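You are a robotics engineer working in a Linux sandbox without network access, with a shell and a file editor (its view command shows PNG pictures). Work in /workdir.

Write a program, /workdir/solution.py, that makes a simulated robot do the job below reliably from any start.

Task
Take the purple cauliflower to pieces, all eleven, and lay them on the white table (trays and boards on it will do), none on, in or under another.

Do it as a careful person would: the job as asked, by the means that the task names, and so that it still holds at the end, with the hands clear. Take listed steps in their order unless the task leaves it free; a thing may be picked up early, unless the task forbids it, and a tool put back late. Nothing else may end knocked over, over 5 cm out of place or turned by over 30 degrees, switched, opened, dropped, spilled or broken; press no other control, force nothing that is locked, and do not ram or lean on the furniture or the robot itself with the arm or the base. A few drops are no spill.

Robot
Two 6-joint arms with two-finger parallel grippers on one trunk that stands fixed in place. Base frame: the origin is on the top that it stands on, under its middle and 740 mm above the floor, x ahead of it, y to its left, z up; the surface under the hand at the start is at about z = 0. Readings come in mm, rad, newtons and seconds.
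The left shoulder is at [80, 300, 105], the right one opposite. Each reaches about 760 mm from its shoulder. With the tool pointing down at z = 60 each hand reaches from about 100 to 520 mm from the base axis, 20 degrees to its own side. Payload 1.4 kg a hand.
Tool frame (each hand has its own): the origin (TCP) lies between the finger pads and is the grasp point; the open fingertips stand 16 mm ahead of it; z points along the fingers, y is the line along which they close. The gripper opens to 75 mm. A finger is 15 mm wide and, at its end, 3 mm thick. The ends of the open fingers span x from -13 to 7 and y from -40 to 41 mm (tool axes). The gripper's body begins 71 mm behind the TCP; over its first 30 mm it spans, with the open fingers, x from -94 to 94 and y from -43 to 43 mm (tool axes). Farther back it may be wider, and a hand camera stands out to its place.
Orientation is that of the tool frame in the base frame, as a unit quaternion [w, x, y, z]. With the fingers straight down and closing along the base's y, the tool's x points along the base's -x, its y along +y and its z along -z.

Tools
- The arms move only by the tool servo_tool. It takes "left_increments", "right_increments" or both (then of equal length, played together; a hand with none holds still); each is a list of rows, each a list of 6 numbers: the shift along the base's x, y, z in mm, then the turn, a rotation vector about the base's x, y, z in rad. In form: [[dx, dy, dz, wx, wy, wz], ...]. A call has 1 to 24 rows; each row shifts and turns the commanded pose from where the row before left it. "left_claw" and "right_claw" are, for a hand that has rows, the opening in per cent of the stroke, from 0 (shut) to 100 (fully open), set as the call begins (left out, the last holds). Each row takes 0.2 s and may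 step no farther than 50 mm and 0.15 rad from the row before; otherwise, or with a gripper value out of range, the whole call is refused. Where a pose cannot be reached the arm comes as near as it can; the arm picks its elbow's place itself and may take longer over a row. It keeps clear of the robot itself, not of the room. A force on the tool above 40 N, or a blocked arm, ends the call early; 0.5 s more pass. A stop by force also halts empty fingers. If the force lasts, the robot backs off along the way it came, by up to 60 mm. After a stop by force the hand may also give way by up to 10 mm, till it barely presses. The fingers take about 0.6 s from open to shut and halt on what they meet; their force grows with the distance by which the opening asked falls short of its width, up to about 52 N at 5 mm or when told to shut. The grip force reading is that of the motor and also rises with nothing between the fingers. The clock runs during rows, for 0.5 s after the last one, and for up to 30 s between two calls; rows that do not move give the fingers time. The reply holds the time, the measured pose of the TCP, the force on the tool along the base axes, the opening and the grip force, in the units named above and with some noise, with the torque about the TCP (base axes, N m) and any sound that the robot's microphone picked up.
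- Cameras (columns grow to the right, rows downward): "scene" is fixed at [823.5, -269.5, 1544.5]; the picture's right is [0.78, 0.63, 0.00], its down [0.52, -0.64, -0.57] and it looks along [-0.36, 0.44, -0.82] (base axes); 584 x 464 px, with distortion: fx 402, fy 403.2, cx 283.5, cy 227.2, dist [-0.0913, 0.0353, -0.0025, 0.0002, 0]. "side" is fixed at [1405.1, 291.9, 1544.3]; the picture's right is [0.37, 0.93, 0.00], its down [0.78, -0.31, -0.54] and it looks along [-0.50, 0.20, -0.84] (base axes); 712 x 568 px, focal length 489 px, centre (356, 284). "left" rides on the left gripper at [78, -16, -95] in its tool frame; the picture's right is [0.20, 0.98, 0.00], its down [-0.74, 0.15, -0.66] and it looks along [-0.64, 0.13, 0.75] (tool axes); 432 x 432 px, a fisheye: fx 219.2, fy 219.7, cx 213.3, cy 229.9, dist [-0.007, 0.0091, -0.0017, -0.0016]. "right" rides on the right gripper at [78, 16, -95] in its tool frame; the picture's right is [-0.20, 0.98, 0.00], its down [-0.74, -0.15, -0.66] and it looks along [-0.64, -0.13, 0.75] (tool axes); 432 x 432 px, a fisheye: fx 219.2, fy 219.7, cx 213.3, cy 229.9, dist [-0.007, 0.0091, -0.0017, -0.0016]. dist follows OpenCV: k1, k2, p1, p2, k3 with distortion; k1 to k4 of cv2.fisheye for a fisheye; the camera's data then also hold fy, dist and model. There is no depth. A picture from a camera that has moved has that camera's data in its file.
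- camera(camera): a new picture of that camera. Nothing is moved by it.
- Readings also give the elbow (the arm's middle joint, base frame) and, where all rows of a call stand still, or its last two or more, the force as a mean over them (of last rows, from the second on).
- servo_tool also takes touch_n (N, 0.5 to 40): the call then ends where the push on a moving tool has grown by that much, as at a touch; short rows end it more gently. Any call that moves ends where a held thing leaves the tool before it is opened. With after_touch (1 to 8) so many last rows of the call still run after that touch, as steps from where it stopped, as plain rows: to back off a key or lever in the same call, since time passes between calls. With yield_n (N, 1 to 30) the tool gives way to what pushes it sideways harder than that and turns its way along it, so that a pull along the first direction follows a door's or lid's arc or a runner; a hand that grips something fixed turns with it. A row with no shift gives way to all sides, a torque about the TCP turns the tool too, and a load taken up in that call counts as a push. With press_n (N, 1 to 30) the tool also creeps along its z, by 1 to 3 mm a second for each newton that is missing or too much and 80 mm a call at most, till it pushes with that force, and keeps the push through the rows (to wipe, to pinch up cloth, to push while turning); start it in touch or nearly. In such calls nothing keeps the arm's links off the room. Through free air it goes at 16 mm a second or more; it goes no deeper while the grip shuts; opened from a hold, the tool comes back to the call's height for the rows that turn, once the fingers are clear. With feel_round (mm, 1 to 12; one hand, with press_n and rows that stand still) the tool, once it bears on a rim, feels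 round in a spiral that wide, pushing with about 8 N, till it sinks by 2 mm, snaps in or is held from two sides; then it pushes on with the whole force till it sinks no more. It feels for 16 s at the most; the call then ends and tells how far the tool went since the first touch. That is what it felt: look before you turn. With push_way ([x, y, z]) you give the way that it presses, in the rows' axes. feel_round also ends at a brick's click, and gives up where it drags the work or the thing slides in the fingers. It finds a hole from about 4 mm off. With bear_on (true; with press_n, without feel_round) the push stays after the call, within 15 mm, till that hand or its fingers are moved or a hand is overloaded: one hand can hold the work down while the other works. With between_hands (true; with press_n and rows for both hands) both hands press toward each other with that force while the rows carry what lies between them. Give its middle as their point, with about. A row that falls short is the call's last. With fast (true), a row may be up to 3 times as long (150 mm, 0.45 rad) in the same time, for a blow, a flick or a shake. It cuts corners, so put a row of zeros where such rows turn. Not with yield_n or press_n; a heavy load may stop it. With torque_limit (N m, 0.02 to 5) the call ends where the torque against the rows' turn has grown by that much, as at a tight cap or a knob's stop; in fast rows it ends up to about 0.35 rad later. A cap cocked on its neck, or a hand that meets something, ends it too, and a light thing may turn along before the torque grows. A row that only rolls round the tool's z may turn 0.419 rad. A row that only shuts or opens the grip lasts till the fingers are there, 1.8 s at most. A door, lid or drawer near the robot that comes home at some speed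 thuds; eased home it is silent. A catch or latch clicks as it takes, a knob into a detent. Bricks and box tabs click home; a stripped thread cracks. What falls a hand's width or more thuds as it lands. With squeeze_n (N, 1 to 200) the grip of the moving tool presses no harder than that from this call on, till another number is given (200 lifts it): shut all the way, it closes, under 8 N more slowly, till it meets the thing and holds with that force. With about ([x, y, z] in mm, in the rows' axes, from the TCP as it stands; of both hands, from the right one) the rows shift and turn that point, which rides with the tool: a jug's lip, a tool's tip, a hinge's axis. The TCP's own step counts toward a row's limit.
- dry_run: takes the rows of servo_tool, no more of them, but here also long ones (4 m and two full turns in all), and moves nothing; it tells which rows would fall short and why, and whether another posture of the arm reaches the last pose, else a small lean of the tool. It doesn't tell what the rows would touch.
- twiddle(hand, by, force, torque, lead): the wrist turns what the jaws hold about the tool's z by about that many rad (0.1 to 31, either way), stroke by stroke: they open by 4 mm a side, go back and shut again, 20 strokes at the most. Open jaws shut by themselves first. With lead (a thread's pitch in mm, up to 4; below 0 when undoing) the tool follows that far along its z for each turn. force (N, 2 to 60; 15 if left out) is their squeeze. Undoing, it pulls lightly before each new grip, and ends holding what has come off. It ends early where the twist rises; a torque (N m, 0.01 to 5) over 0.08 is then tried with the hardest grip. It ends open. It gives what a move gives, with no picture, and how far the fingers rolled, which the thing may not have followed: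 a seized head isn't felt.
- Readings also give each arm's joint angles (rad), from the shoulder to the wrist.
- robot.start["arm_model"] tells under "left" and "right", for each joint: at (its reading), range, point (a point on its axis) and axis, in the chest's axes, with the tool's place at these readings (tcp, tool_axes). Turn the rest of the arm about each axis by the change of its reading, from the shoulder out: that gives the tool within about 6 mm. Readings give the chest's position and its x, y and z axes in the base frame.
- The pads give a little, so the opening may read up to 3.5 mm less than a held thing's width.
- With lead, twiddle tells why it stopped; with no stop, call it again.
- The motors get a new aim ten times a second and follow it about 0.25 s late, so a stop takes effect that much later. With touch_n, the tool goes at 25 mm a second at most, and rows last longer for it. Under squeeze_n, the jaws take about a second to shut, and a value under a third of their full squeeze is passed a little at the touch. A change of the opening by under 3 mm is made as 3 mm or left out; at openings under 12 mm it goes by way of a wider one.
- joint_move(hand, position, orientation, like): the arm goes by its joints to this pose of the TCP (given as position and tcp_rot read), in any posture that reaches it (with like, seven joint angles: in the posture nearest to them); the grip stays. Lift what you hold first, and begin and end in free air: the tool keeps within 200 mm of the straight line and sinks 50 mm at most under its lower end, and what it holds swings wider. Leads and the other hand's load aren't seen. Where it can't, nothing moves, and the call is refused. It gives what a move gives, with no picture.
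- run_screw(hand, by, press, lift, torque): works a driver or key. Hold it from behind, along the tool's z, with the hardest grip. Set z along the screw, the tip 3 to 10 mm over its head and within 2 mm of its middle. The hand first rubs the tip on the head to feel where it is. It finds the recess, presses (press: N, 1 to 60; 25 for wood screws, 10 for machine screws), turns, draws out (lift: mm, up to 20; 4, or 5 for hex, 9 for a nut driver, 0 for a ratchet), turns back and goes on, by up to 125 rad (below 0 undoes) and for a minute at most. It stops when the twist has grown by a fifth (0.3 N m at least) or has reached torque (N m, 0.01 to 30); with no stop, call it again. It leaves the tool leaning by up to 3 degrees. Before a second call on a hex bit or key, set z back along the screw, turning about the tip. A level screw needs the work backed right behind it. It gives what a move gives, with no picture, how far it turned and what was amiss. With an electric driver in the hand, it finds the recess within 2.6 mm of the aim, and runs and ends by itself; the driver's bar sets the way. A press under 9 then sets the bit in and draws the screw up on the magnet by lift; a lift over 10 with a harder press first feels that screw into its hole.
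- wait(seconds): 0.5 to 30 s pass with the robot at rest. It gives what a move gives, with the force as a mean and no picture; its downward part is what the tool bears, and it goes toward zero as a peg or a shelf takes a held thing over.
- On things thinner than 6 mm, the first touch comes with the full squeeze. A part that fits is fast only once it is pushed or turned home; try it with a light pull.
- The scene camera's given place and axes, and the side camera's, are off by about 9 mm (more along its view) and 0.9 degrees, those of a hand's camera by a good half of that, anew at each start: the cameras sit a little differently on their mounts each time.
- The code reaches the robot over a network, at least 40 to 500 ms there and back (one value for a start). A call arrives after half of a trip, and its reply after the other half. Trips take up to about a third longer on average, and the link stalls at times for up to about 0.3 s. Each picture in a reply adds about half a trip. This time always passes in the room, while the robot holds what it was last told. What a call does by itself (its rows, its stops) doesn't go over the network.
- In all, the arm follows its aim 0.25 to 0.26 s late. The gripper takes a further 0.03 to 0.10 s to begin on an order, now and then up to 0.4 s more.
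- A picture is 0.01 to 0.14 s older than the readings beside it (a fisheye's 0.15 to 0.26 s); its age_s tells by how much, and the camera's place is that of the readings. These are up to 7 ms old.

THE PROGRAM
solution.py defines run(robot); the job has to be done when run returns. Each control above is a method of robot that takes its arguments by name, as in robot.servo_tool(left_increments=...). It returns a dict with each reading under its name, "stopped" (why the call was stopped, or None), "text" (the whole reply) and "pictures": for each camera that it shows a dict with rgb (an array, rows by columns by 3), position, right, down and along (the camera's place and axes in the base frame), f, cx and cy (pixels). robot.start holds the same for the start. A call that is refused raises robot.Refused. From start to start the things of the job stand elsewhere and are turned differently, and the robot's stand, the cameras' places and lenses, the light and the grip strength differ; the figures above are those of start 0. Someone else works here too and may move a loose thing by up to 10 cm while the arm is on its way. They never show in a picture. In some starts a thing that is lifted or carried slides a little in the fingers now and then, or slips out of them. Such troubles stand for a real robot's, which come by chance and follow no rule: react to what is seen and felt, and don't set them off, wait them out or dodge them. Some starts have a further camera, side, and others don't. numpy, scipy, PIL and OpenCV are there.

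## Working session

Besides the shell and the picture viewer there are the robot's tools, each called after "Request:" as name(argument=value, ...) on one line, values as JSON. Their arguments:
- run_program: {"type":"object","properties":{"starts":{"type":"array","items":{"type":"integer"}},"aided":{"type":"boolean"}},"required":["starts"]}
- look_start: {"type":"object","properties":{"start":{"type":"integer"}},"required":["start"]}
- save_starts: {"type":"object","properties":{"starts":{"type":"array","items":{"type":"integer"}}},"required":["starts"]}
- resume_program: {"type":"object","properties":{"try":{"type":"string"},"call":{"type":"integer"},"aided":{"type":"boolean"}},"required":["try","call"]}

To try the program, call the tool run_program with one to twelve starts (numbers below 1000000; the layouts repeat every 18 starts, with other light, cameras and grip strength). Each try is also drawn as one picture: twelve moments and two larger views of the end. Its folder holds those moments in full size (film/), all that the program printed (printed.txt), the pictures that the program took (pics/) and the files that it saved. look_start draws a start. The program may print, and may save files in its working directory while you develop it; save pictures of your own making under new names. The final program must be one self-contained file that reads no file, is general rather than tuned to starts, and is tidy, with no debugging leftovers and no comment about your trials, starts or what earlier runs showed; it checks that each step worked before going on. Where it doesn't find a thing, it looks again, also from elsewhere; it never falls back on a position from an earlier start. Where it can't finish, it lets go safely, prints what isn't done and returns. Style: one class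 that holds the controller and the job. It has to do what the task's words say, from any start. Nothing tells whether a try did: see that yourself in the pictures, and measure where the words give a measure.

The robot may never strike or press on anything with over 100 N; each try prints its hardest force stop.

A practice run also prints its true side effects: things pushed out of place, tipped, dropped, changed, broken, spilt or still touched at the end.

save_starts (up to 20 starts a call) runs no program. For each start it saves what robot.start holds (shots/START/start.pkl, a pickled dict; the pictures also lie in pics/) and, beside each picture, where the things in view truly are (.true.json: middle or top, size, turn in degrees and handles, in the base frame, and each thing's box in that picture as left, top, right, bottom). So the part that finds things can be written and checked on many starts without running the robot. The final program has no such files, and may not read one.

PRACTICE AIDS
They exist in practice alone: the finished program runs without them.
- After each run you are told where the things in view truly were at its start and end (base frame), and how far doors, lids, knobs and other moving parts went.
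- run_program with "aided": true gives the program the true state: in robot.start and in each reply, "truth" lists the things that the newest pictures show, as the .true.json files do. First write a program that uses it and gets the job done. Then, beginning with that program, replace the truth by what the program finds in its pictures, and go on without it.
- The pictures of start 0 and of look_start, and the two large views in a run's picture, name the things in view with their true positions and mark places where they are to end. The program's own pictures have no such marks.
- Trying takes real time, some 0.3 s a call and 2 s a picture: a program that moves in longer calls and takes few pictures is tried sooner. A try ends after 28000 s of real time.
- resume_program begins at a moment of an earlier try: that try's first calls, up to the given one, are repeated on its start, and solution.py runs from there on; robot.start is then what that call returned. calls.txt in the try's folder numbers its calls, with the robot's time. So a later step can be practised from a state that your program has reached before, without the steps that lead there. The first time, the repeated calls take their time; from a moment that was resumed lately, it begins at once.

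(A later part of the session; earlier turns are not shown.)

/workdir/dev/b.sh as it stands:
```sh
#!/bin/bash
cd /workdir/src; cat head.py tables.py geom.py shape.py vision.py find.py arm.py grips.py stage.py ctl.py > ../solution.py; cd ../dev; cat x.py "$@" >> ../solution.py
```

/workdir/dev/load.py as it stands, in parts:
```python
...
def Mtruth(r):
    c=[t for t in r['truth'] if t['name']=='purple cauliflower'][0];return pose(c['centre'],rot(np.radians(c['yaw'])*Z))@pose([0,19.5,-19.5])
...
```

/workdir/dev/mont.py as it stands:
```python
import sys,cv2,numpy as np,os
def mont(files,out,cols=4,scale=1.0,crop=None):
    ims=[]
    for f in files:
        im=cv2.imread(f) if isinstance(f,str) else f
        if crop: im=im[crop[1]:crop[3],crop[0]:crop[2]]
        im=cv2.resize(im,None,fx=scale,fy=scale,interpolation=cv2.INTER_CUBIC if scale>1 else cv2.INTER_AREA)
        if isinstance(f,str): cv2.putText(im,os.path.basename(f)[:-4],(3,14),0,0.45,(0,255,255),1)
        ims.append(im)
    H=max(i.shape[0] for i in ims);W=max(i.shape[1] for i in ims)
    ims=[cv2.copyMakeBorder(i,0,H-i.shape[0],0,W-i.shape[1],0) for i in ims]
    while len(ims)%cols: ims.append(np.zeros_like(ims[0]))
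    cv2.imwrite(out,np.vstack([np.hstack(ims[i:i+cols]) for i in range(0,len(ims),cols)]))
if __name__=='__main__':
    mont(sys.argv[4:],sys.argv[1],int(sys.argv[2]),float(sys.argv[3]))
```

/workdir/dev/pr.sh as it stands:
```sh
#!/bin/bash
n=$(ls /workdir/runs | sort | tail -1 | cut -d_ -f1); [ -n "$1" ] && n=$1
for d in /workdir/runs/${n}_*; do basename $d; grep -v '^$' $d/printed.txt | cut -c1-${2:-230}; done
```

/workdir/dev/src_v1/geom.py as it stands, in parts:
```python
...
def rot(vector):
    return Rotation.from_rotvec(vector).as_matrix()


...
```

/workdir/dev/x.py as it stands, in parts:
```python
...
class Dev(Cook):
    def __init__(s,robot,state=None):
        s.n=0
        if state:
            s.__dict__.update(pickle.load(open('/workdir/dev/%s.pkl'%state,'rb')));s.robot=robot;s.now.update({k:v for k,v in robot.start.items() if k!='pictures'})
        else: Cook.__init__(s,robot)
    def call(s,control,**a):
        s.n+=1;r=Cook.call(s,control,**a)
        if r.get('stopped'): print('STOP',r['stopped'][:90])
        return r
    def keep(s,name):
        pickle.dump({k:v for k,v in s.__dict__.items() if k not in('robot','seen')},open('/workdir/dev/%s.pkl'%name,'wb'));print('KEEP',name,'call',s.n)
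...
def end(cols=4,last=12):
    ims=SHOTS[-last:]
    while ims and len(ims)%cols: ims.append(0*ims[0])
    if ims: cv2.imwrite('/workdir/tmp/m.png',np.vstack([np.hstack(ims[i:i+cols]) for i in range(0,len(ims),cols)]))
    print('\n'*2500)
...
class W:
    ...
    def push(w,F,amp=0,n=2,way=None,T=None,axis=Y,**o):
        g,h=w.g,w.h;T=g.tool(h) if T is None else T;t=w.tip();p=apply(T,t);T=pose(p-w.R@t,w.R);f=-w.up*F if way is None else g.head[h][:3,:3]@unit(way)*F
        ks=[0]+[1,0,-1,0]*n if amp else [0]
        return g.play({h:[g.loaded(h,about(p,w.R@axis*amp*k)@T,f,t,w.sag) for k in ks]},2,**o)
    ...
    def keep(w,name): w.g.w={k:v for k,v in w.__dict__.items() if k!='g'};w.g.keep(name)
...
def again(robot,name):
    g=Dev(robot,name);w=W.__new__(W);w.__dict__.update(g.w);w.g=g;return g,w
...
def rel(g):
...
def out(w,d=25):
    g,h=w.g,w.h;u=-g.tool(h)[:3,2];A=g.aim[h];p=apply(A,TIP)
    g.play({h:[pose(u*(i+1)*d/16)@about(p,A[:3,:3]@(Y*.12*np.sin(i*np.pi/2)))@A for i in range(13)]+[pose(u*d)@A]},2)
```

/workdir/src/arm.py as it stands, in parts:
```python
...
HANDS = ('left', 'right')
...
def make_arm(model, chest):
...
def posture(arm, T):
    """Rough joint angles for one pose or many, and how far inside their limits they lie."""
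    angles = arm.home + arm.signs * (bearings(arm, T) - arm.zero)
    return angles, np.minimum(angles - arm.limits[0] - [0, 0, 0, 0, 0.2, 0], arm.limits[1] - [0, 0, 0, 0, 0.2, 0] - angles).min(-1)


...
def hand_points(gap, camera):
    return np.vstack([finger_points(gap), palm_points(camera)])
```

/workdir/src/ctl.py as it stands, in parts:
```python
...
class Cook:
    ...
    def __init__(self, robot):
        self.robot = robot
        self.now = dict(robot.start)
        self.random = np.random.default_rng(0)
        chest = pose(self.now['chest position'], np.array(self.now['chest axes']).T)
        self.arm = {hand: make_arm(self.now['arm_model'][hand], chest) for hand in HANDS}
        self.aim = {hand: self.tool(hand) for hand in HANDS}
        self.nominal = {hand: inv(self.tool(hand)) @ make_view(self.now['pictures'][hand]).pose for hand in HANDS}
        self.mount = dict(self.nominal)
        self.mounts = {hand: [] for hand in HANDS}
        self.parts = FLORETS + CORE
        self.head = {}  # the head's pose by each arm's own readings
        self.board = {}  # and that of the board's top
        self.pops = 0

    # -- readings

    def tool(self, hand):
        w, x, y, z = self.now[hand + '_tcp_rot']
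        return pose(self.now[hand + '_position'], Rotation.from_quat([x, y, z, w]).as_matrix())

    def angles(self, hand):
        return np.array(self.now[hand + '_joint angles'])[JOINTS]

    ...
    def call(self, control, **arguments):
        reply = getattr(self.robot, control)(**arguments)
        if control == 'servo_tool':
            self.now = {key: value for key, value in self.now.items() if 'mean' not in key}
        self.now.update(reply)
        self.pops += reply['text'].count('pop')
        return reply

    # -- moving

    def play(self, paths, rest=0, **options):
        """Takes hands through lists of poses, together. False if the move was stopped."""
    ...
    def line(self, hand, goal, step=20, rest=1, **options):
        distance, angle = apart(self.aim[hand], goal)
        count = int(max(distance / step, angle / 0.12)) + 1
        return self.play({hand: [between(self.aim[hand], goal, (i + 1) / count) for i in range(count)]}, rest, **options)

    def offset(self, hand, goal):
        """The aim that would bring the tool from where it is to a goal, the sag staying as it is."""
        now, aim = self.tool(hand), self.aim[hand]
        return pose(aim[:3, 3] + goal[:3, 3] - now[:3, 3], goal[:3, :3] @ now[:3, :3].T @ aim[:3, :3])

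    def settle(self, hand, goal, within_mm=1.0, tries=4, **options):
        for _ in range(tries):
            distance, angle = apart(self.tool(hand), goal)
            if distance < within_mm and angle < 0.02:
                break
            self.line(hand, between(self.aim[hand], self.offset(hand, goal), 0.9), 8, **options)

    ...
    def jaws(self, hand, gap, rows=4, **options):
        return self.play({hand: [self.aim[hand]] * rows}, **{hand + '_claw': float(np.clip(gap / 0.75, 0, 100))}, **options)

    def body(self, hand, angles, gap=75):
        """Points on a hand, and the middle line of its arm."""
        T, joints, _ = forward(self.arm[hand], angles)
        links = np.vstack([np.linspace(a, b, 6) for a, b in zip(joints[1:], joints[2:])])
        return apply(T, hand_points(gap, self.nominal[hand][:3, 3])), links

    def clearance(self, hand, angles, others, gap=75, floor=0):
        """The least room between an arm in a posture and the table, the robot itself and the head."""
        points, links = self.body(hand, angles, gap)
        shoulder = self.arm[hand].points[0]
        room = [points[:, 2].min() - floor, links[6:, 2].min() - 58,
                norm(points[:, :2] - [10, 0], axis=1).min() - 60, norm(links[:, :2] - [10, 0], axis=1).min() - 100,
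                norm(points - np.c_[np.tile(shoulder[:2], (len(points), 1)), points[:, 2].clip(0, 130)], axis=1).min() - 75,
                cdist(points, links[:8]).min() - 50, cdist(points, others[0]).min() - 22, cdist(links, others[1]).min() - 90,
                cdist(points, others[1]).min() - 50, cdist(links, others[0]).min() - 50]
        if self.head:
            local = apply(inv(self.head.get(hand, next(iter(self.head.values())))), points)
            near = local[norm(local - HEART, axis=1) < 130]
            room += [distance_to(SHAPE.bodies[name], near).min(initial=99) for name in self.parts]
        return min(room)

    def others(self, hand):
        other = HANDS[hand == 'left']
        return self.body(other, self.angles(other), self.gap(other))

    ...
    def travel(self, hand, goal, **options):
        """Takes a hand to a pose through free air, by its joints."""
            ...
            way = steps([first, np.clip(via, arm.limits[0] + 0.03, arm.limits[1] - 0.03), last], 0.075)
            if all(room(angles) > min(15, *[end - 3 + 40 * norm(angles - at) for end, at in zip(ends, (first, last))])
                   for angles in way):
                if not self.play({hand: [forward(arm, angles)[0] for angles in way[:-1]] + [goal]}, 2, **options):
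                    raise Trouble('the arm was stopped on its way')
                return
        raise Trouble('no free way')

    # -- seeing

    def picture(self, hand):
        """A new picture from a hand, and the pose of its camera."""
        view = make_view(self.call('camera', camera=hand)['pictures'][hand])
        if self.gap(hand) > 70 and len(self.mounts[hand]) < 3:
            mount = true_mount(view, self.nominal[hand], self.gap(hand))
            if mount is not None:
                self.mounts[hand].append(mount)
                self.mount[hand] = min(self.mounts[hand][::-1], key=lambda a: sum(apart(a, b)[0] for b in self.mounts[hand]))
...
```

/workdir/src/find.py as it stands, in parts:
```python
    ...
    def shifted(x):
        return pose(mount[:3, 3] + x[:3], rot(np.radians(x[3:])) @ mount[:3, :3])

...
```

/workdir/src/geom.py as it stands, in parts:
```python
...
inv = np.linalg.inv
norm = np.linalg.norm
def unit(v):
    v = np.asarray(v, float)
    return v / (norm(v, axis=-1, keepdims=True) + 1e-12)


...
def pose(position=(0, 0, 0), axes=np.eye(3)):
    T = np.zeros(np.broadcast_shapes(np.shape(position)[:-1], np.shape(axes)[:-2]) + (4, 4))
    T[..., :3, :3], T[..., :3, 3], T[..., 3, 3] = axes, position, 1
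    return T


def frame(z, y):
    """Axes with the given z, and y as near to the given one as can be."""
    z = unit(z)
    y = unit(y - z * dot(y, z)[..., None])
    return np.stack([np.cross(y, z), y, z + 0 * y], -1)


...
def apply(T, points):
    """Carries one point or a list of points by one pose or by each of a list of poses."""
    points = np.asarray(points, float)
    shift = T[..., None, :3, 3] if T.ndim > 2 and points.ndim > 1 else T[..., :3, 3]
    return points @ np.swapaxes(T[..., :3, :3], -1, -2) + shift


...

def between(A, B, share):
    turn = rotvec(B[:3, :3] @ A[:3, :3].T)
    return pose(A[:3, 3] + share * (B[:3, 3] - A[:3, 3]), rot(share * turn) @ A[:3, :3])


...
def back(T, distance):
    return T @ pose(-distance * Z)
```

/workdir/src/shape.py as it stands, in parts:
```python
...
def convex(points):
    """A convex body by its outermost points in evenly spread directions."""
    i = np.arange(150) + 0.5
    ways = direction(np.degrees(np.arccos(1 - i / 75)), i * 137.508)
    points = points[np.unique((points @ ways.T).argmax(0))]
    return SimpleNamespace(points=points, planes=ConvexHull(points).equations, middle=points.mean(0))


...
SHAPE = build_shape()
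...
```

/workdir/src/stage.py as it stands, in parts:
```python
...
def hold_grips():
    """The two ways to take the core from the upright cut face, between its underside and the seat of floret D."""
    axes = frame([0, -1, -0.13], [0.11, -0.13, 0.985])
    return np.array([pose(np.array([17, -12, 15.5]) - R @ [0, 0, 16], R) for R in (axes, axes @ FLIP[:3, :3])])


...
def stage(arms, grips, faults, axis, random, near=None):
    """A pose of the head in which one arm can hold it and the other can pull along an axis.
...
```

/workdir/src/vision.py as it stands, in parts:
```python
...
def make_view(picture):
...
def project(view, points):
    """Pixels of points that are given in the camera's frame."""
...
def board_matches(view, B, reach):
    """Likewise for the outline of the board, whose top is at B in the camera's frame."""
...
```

```bash
cd /workdir && python3 - <<'E'
import re
s=open('src/ctl.py').read()
s=s.replace("""        self.pops = 0

""","""        self.carrier = None  # the hand that carries the head
        self.load = {hand: np.empty((0, 3)) for hand in HANDS}  # points on what a hand carries, in its frame
        self.pops = 0

""",1)
s=s.replace("""        reply = getattr(self.robot, control)(**arguments)
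        if control == 'servo_tool':
            self.now = {key: value for key, value in self.now.items() if 'mean' not in key}
        self.now.update(reply)
""","""        reply = getattr(self.robot, control)(**arguments)
        before = self.tool(self.carrier or HANDS[0])
        if control == 'servo_tool':
            self.now = {key: value for key, value in self.now.items() if 'mean' not in key}
        self.now.update(reply)
        if self.carrier:
            old = self.head[self.carrier]
            new = self.tool(self.carrier) @ inv(before) @ old
            self.head = {hand: shifted(new, old, T) for hand, T in self.head.items()}
""")
s=s.replace("""        now, aim = self.tool(hand), self.aim[hand]
        return pose(aim[:3, 3] + goal[:3, 3] - now[:3, 3], goal[:3, :3] @ now[:3, :3].T @ aim[:3, :3])
""","""        return shifted(self.aim[hand], self.tool(hand), goal)
""")
s=s.replace("""        return apply(T, hand_points(gap, self.nominal[hand][:3, 3])), links
""","""        return apply(T, np.vstack([hand_points(gap, self.nominal[hand][:3, 3]), self.load[hand]])), links
""")
s=s.replace("        if self.head:\n            local","        if self.head and self.carrier != hand:\n            local")
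s=s.replace("""    # -- seeing
""","""    def carry(self, hand):
        \"\"\"Notes which hand now has the head, if any.\"\"\"
        if self.carrier:
            self.load[self.carrier] = np.empty((0, 3))
        self.carrier, self.board = hand, {}
        if hand:
            points = np.vstack([SHAPE.bodies[name].points for name in self.parts])
            self.load[hand] = apply(inv(self.tool(hand)) @ self.head[hand], convex(points).points)

    # -- seeing
""")
open('src/ctl.py','w').write(s)
s=open('src/geom.py').read()
s=s.replace("def between(",'''def shifted(T, A, B):
    """A pose shifted and turned on the spot by as much as it takes from A to B."""
    return pose(T[:3, 3] + B[:3, 3] - A[:3, 3], B[:3, :3] @ A[:3, :3].T @ T[:3, :3])


def between(''')
open('src/geom.py','w').write(s)
s=open('src/find.py').read()
s=s.replace('shifted','moved');open('src/find.py','w').write(s)
s=open('src/stage.py').read()
s=s.replace('[17, -12, 15.5]','[17, -12, 16.5]');open('src/stage.py','w').write(s)
s=open('dev/x.py').read()
s=s.replace("if k!='pictures'})\n","""if k!='pictures'})
            if not hasattr(s.arm['left'],'wrist'):
                st=pickle.load(open('/workdir/shots/0/start.pkl','rb'));s.arm={h:make_arm(st['arm_model'][h],pose(st['chest position'],np.array(st['chest axes']).T)) for h in HANDS};s.carrier=None;s.load={h:np.empty((0,3)) for h in HANDS}
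""",1)
open('dev/x.py','w').write(s)
E
cat > dev/f4.py <<'E'
def run(robot):
    g,w=again(robot,'c0_B1');h,k='left','right'
    g.picture(k);print(g.mounts)
    g.st('start',h);w.R=g.tool(h)[:3,:3];w.push(0);g.jaws(h,0,4,squeeze_n=20);g.carry(h)
    g.line(h,pose(60*Z)@g.aim[h],10);g.st('lifted',h);rel(g)
    G=inv(g.head[h])@g.tool(h);H=hold_grips()
    T,pk,c=stage([g.arm[k],g.arm[h]],[H,G[None]],np.zeros(1),SHAPE.axis['B'],g.random);print(T[:3,3],pk,c)
    g.travel(h,T@G);g.settle(h,T@G,2,2);g.st('staged',h);rel(g)
    g.head[k]=g.head[h];g.H=H[pk[0]]
    g.travel(k,g.head[k]@back(g.H,70));g.st('far',k)
    g.settle(k,g.head[k]@back(g.H,35),1,2);g.st('near',k)
    g.keep('c0_near')
    end(3,6)
E
dev/b.sh f4.py
```

```text
(no output)
```

Request:
resume_program(try="069_start0", call=96, aided=true)

```text
start 0: the program ran to its end; ended at 152 s after 15 calls; force stops 0; side effects: floret p2 is still touched; picture: runs/070_start0/film.png
truly, at the start (base frame, mm): white table top [468.0, -45.0, 0.0], turned 0.0 degrees; purple cauliflower middle [436.0, 103.0, 31.0], turned 4.0 degrees; purple floret middle [498.0, 108.0, 30.0], turned 4.0 degrees; purple floret middle [487.0, 105.0, 55.0], turned 4.0 degrees; purple floret middle [488.0, 82.0, 33.0], turned 4.0 degrees; purple floret middle [461.0, 104.0, 71.0], turned 4.0 degrees; purple floret middle [467.0, 81.0, 56.0], turned 4.0 degrees; purple floret middle [464.0, 65.0, 32.0], turned 4.0 degrees; purple floret middle [435.0, 95.0, 67.0], turned 4.0 degrees; purple floret middle [438.0, 69.0, 38.0], turned 4.0 degrees; purple floret middle [417.0, 98.0, 55.0], turned 4.0 degrees; purple floret middle [419.0, 80.0, 35.0], turned 4.0 degrees; yellow parts board middle [458.0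, 87.0, 6.0], turned -176.0 degrees
truly, at the end (base frame, mm): white table top [468.0, -45.0, 0.0], turned 0.0 degrees; purple cauliflower middle [258.0, 121.0, 195.0], turned -161.0 degrees; purple floret middle [204.0, 102.0, 172.0], turned -161.0 degrees; purple floret middle [203.0, 116.0, 196.0], turned -162.0 degrees; purple floret middle [210.0, 128.0, 167.0], turned -160.0 degrees; purple floret middle [387.0, 297.0, 27.0], turned -97.0 degrees; purple floret middle [220.0, 143.0, 194.0], turned -161.0 degrees; purple floret middle [232.0, 148.0, 169.0], turned -161.0 degrees; purple floret middle [244.0, 141.0, 221.0], turned -161.0 degrees; purple floret middle [253.0, 154.0, 185.0], turned -161.0 degrees; purple floret middle [266.0, 138.0, 219.0], turned -161.0 degrees; purple floret middle [272.0, 147.0, 193.0], turned -161.0 degrees; yellow parts board middle [458.0, 87.0, 6.0], turned -176.0 degrees
```

```bash
cd /workdir && dev/pr.sh
```

```text
070_start0
{'left': [array([[   0.2,   -0.7,   -0.6,   85.5],
       [   1. ,    0.2,    0.1,  -14.5],
       [   0. ,   -0.7,    0.8, -100.2],
       [   0. ,    0. ,    0. ,    1. ]])], 'right': [array([[ -0.2,  -0.7,  -0.6,  79.7],
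       [  1. ,  -0.2,  -0.1,  19. ],
       [ -0. ,  -0.7,   0.8, -99.7],
       [  0. ,   0. ,   0. ,   1. ]])]}
start tips [ 59.1 -32.6  33.4] [58.5  5.5 53.2] z [-0.02, 0.46, -0.89] g40.0/7 F [-1. -1. 10.] a0.66 taken
lifted tips [ 58.8 -30.4  34.6] [58.7  3.  53.6] z [-0.07, 0.49, -0.87] g35.4/17 F [-2. -1. -4.] a0.70 
    tilt 4 z68 
[276.1 100.  189.1] [0 0] 4.8500286756534265
staged tips [ 58.6 -30.8  33.7] [58.9  2.8 52.5] z [-0.09, 0.49, -0.87] g35.4/18 F [ 1.  0. -1.] a0.69 
    tilt 35 z196 C[1, 0, 0]/2
far tips [ 12.   62.2 -19.2] [20.1 50.1 57.5] z [-0.0, -0.99, -0.16] g75.0/0 F [-2.  0.  1.] a0.00 
near tips [ 15.2  29.6 -11.1] [24.2 21.  65.9] z [-0.0, -0.99, -0.11] g75.0/0 F [-0.  0.  1.] a0.00 
KEEP c0_near call 111
```

```bash
cd /workdir && ls runs/070_start0/pics | tail -8; python3 -c "
import cv2,glob,numpy as np
f=sorted(glob.glob('runs/070_start0/pics/*.png'))[-3:]
cv2.imwrite('tmp/a.png',np.hstack([cv2.resize(cv2.imread(x),None,fx=1.4,fy=1.4) for x in f]))"
```

```text
134_left.json
134_left.png
139_left.json
139_left.png
141_right.json
141_right.png
145_right.json
145_right.png
```

View /workdir/tmp/a.png

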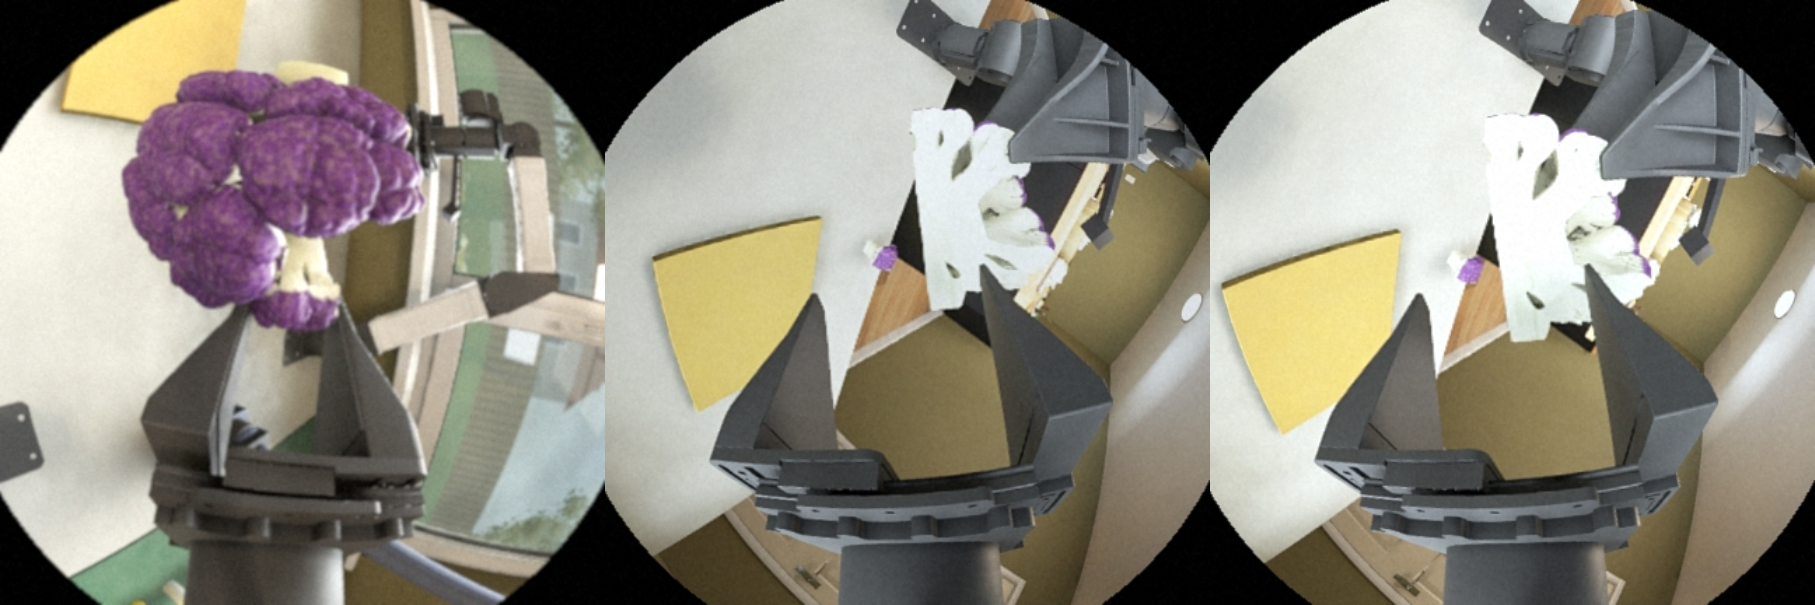

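```bash
cd /workdir && cat > dev/t4.py <<'E'
exec(open('/workdir/dev/load.py').read())
V=pickle.load(open('/workdir/dev/views_all.pkl','rb'))
print(type(V),len(V));v=V[0] if isinstance(V,list) else list(V.items())[0]
print([type(x) for x in v] if isinstance(v,(tuple,list)) else v.keys())
print([x if isinstance(x,str) else getattr(x,'shape',None) for x in v] if isinstance(v,(tuple,list)) else '')
E
python3 dev/t4.py; grep -n "views_all" dev/*.py | head -5; head -12 dev/mktab2.py
```

```text
<class 'list'> 131
dict_keys(['rgb', 'p', 'R', 'f', 'c', 'model', 'd', 'good', 's', 'h', 'i', 'n4'])

dev/mktab.py:4:for dd,(s,i,use,p,R) in zip(pickle.load(open('/workdir/dev/views_all.pkl','rb')),d['views']):
dev/st2.py:18:pickle.dump(allv,open('/workdir/dev/views_all.pkl','wb'))
dev/st3.py:3:for d in pickle.load(open('/workdir/dev/views_all.pkl','rb')):
dev/t4.py:2:V=pickle.load(open('/workdir/dev/views_all.pkl','rb'))
import pickle,numpy as np,cv2
from scipy import ndimage as ndi
d=pickle.load(open('/workdir/dev/tab.pkl','rb'));R,S,PU,W=d['R'],d['S'],d['PU'],d['W']
TH=np.arange(0.25,144,0.5)[None]
def down(a,k): return a.reshape(a.shape[0]//k,k,a.shape[1]//k,k).mean((1,3))
pu=ndi.binary_fill_holes(down(PU,3)>0.5);pu[:,-3:]=False
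lab,n=ndi.label(ndi.binary_opening(pu));pu=lab==np.bincount(lab[lab>0]).argmax()
w=(W>1e-3)*1.0;s=down(S*w,3)/(down(w,3)+1e-6)
sh=np.clip(np.round((s+0.55)/0.1),0,9).astype(int)
rows=[''.join(str(v) if p else '.' for v,p in zip(a,b)) for a,b in zip(sh,pu)]
cap=np.interp(TH,[0,128,134,140,144],[99,99,68,58,50]);flo=np.interp(TH,[0,128,140,144],[60,60,52,46])
Rr=np.clip(R,flo,cap)
```

```bash
cd /workdir && cat > dev/f5.py <<'E'
def look_from(g,h,eye,target):
    oth=g.others(h);best=None
    for _ in range(1500):
        R=frame(unit(target-eye)+g.random.normal(0,.25,3),g.random.normal(size=3));T=pose(eye,R)@inv(g.nominal[h]);q,m=posture(g.arm[h],T)
        if m<.15: continue
        c=g.clearance(h,q,oth,floor=25)
        if c<12: continue
        # fingers must not hide the head
        tc=apply(inv(pose(eye,R)),target);s=-np.arctan2(tc[1],tc[2])*3-abs(tc[0]/tc[2])*2-0.2*norm(q-g.angles(h))
        if -0.6<tc[1]/tc[2] and(best is None or s>best[0]): best=(s,T)
    return best and best[1]
def run(robot):
    g=Dev(robot);M=Mtruth(robot.start);h='left' if M[1,3]>0 else 'right';g.head[h]=M;out=[]
    for e in([20,140,110],[-30,130,90],[70,130,90],[20,110,70],[20,100,130],[20,150,70]):
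        T=look_from(g,h,apply(M,e),apply(M,[20,0,40]))
        if T is None: print('no',e);continue
        try: g.travel(h,T)
        except Trouble as t: print(t);continue
        r=g.call('camera',camera=h)['pictures'][h];v=make_view(r);out.append((r,inv(v.pose)@M))
    pickle.dump(out,open('/workdir/dev/face%d.pkl'%M[0,3],'wb'));print(len(out));end()
E
dev/b.sh f5.py
```

```text
(no output)
```

Request:
run_program(starts=[0,12], aided=true)

```text
start 0: the program ran to its end; ended at 22 s after 8 calls; force stops 0; side effects: none; picture: runs/071_start0/film.png
truly, at the start (base frame, mm): white table top [468.0, -45.0, 0.0], turned 0.0 degrees; purple cauliflower middle [436.0, 103.0, 31.0], turned 4.0 degrees; purple floret middle [498.0, 108.0, 30.0], turned 4.0 degrees; purple floret middle [487.0, 105.0, 55.0], turned 4.0 degrees; purple floret middle [488.0, 82.0, 33.0], turned 4.0 degrees; purple floret middle [461.0, 104.0, 71.0], turned 4.0 degrees; purple floret middle [467.0, 81.0, 56.0], turned 4.0 degrees; purple floret middle [464.0, 65.0, 32.0], turned 4.0 degrees; purple floret middle [435.0, 95.0, 67.0], turned 4.0 degrees; purple floret middle [438.0, 69.0, 38.0], turned 4.0 degrees; purple floret middle [417.0, 98.0, 55.0], turned 4.0 degrees; purple floret middle [419.0, 80.0, 35.0], turned 4.0 degrees; yellow parts board middle [458.0, 87.0, 6.0], turned -176.0 degrees
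truly, at the end (base frame, mm): white table top [468.0, -45.0, 0.0], turned 0.0 degrees; purple cauliflower middle [436.0, 103.0, 31.0], turned 4.0 degrees; purple floret middle [498.0, 108.0, 30.0], turned 4.0 degrees; purple floret middle [487.0, 105.0, 55.0], turned 4.0 degrees; purple floret middle [488.0, 82.0, 33.0], turned 4.0 degrees; purple floret middle [461.0, 104.0, 71.0], turned 4.0 degrees; purple floret middle [467.0, 81.0, 56.0], turned 4.0 degrees; purple floret middle [464.0, 65.0, 32.0], turned 4.0 degrees; purple floret middle [435.0, 95.0, 67.0], turned 4.0 degrees; purple floret middle [438.0, 69.0, 38.0], turned 4.0 degrees; purple floret middle [417.0, 98.0, 55.0], turned 4.0 degrees; purple floret middle [419.0, 80.0, 35.0], turned 4.0 degrees; yellow parts board middle [458.0, 87.0, 6.0], turned -176.0 degrees

start 12: the program ran to its end; ended at 26 s after 10 calls; force stops 0; side effects: none; picture: runs/071_start12/film.png
truly, at the start (base frame, mm): white table top [331.0, 45.0, 0.0], turned -180.0 degrees; purple cauliflower middle [360.0, -97.0, 31.0], turned -171.0 degrees; purple floret middle [299.0, -107.0, 30.0], turned -171.0 degrees; purple floret middle [310.0, -104.0, 55.0], turned -171.0 degrees; purple floret middle [307.0, -81.0, 33.0], turned -171.0 degrees; purple floret middle [335.0, -101.0, 71.0], turned -171.0 degrees; purple floret middle [328.0, -78.0, 56.0], turned -171.0 degrees; purple floret middle [330.0, -62.0, 32.0], turned -171.0 degrees; purple floret middle [361.0, -90.0, 67.0], turned -171.0 degrees; purple floret middle [356.0, -63.0, 38.0], turned -171.0 degrees; purple floret middle [379.0, -91.0, 55.0], turned -171.0 degrees; purple floret middle [376.0, -72.0, 35.0], turned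 -171.0 degrees; yellow parts board middle [337.0, -83.0, 6.0], turned 9.0 degrees; green hopper middle [440.0, 95.0, -220.0], turned 0.0 degrees; crank middle [466.0, -90.0, -228.0], turned 0.0 degrees; catch drawer middle [270.0, -65.0, -222.0], turned 0.0 degrees
truly, at the end (base frame, mm): white table top [331.0, 45.0, 0.0], turned -180.0 degrees; purple cauliflower middle [360.0, -97.0, 31.0], turned -171.0 degrees; purple floret middle [299.0, -107.0, 30.0], turned -171.0 degrees; purple floret middle [310.0, -104.0, 55.0], turned -171.0 degrees; purple floret middle [307.0, -81.0, 33.0], turned -171.0 degrees; purple floret middle [335.0, -101.0, 71.0], turned -171.0 degrees; purple floret middle [328.0, -78.0, 56.0], turned -171.0 degrees; purple floret middle [330.0, -62.0, 32.0], turned -171.0 degrees; purple floret middle [361.0, -90.0, 67.0], turned -171.0 degrees; purple floret middle [356.0, -63.0, 38.0], turned -171.0 degrees; purple floret middle [379.0, -91.0, 55.0], turned -171.0 degrees; purple floret middle [376.0, -72.0, 35.0], turned -171.0 degrees; yellow parts board middle [337.0, -83.0, 6.0], turned 9.0 degrees; catch drawer middle [270.0, -65.0, -222.0], turned 0.0 degrees; crank middle [466.0, -90.0, -228.0], turned 0.0 degrees; hopper lid middle [385.0, 5.0, -229.0], turned 0.0 degrees
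```

```bash
cd /workdir && dev/pr.sh; ls dev/face*
```

```text
071_start0
no [20, 110, 70]
no [20, 100, 130]
4
071_start12
no [20, 110, 70]
5
dev/face363.pkl
dev/face434.pkl
```

```bash
cd /workdir && cat > dev/t5.py <<'E'
exec(open('/workdir/dev/load.py').read())
ims=[];rect=[]
for f in('face434','face363'):
    for r,T in pickle.load(open('/workdir/dev/%s.pkl'%f,'rb')):
        v=make_view(r);P=pose([20.6,-37.4,0])
        # board only fit
        for reach in(30,20,10,5,3):
            p,o,fd,gd=board_matches(v,T@P,reach);p=p[gd];o=o[gd];fd=fd[gd]
            fn=lambda x:np.r_[((project(v,apply(T@pose(x[:3],rot(x[3:]))@P,p))-fd)*o).sum(1),x[:3]/30,x[3:]/.3]
            x=least_squares(fn,np.zeros(6),loss='soft_l1').x;T=T@pose(x[:3],rot(x[3:]))
        print(gd.sum(),np.abs(fn(x)).mean().round(2),inv(T)[:3,3])
        xs,zs=np.meshgrid(np.arange(-60,100,1/3),np.arange(95,-8,-1/3));px=project(v,apply(T,np.stack([xs,0*xs,zs],-1))).astype(np.float32)
        im=cv2.remap(np.asarray(r['rgb'])[...,::-1],px[...,0],px[...,1],cv2.INTER_CUBIC);rect.append(im)
pickle.dump(rect,open('/workdir/dev/rect.pkl','wb'))
cv2.imwrite('/workdir/tmp/a.png',np.vstack([np.hstack(rect[i:i+3]) for i in(0,3,6)]))
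E
python3 dev/t5.py
```

```text
68 0.07 [ 22.9 156.3 107.8]
43 0.06 [-27.7 137.5  92.2]
57 0.07 [ 76.1 146.2 105. ]
38 0.06 [ 22.7 160.2  68.4]
53 0.35 [ 83.8 165.3  73.1]
47 0.23 [ 43.  161.7  73.8]
26 0.04 [ 74.3 145.2  88.5]
19 0.04 [  0.9 127.2 140.7]
40 1.45 [131.  119.9  -8.4]
```

View /workdir/tmp/a.png

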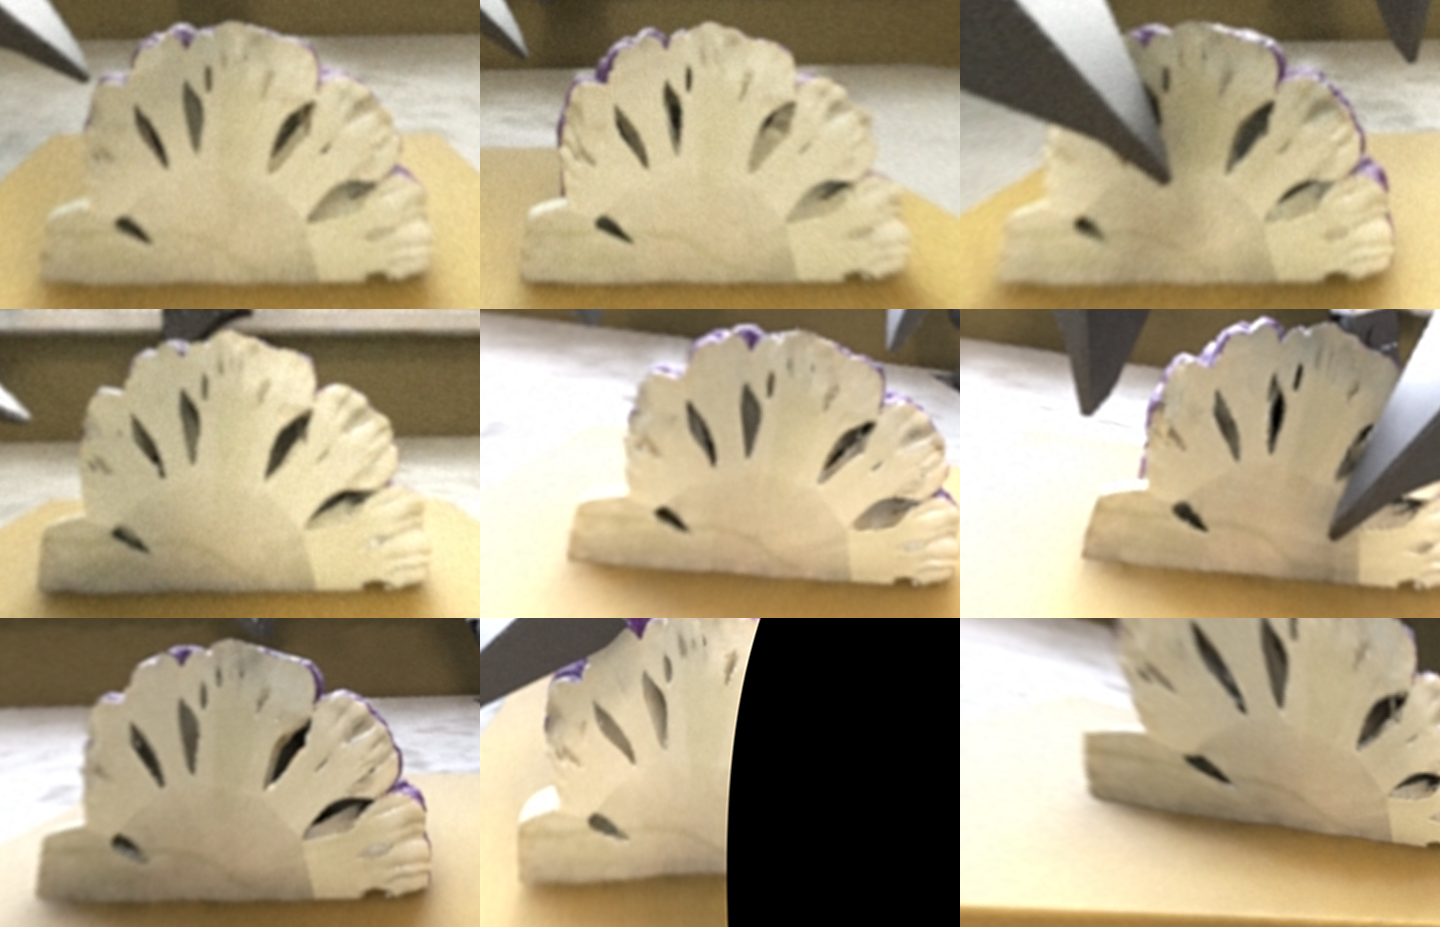

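```bash
cd /workdir && cat > dev/t6.py <<'E'
import pickle,cv2,numpy as np
r=pickle.load(open('/workdir/dev/rect.pkl','rb'))
im=np.mean([r[i] for i in(0,1,3,6)],0);im=cv2.resize(im,None,fx=3.3333,fy=3.3333,interpolation=cv2.INTER_CUBIC).clip(0,255).astype(np.uint8)
for x in range(-50,100,10):
    u=int((x+60)*10+1.2);cv2.putText(im,str(x),(u-10,1020),0,.5,(255,0,0))
    for z in range(0,95,10):
        v=int((95-z)*10+1.2);cv2.drawMarker(im,(u,v),(255,0,0),0,7);cv2.putText(im,str(z),(2,v+4),0,.5,(255,0,0))
cv2.imwrite('/workdir/tmp/a.png',im)
E
python3 dev/t6.py
```

```text
(no output)
```

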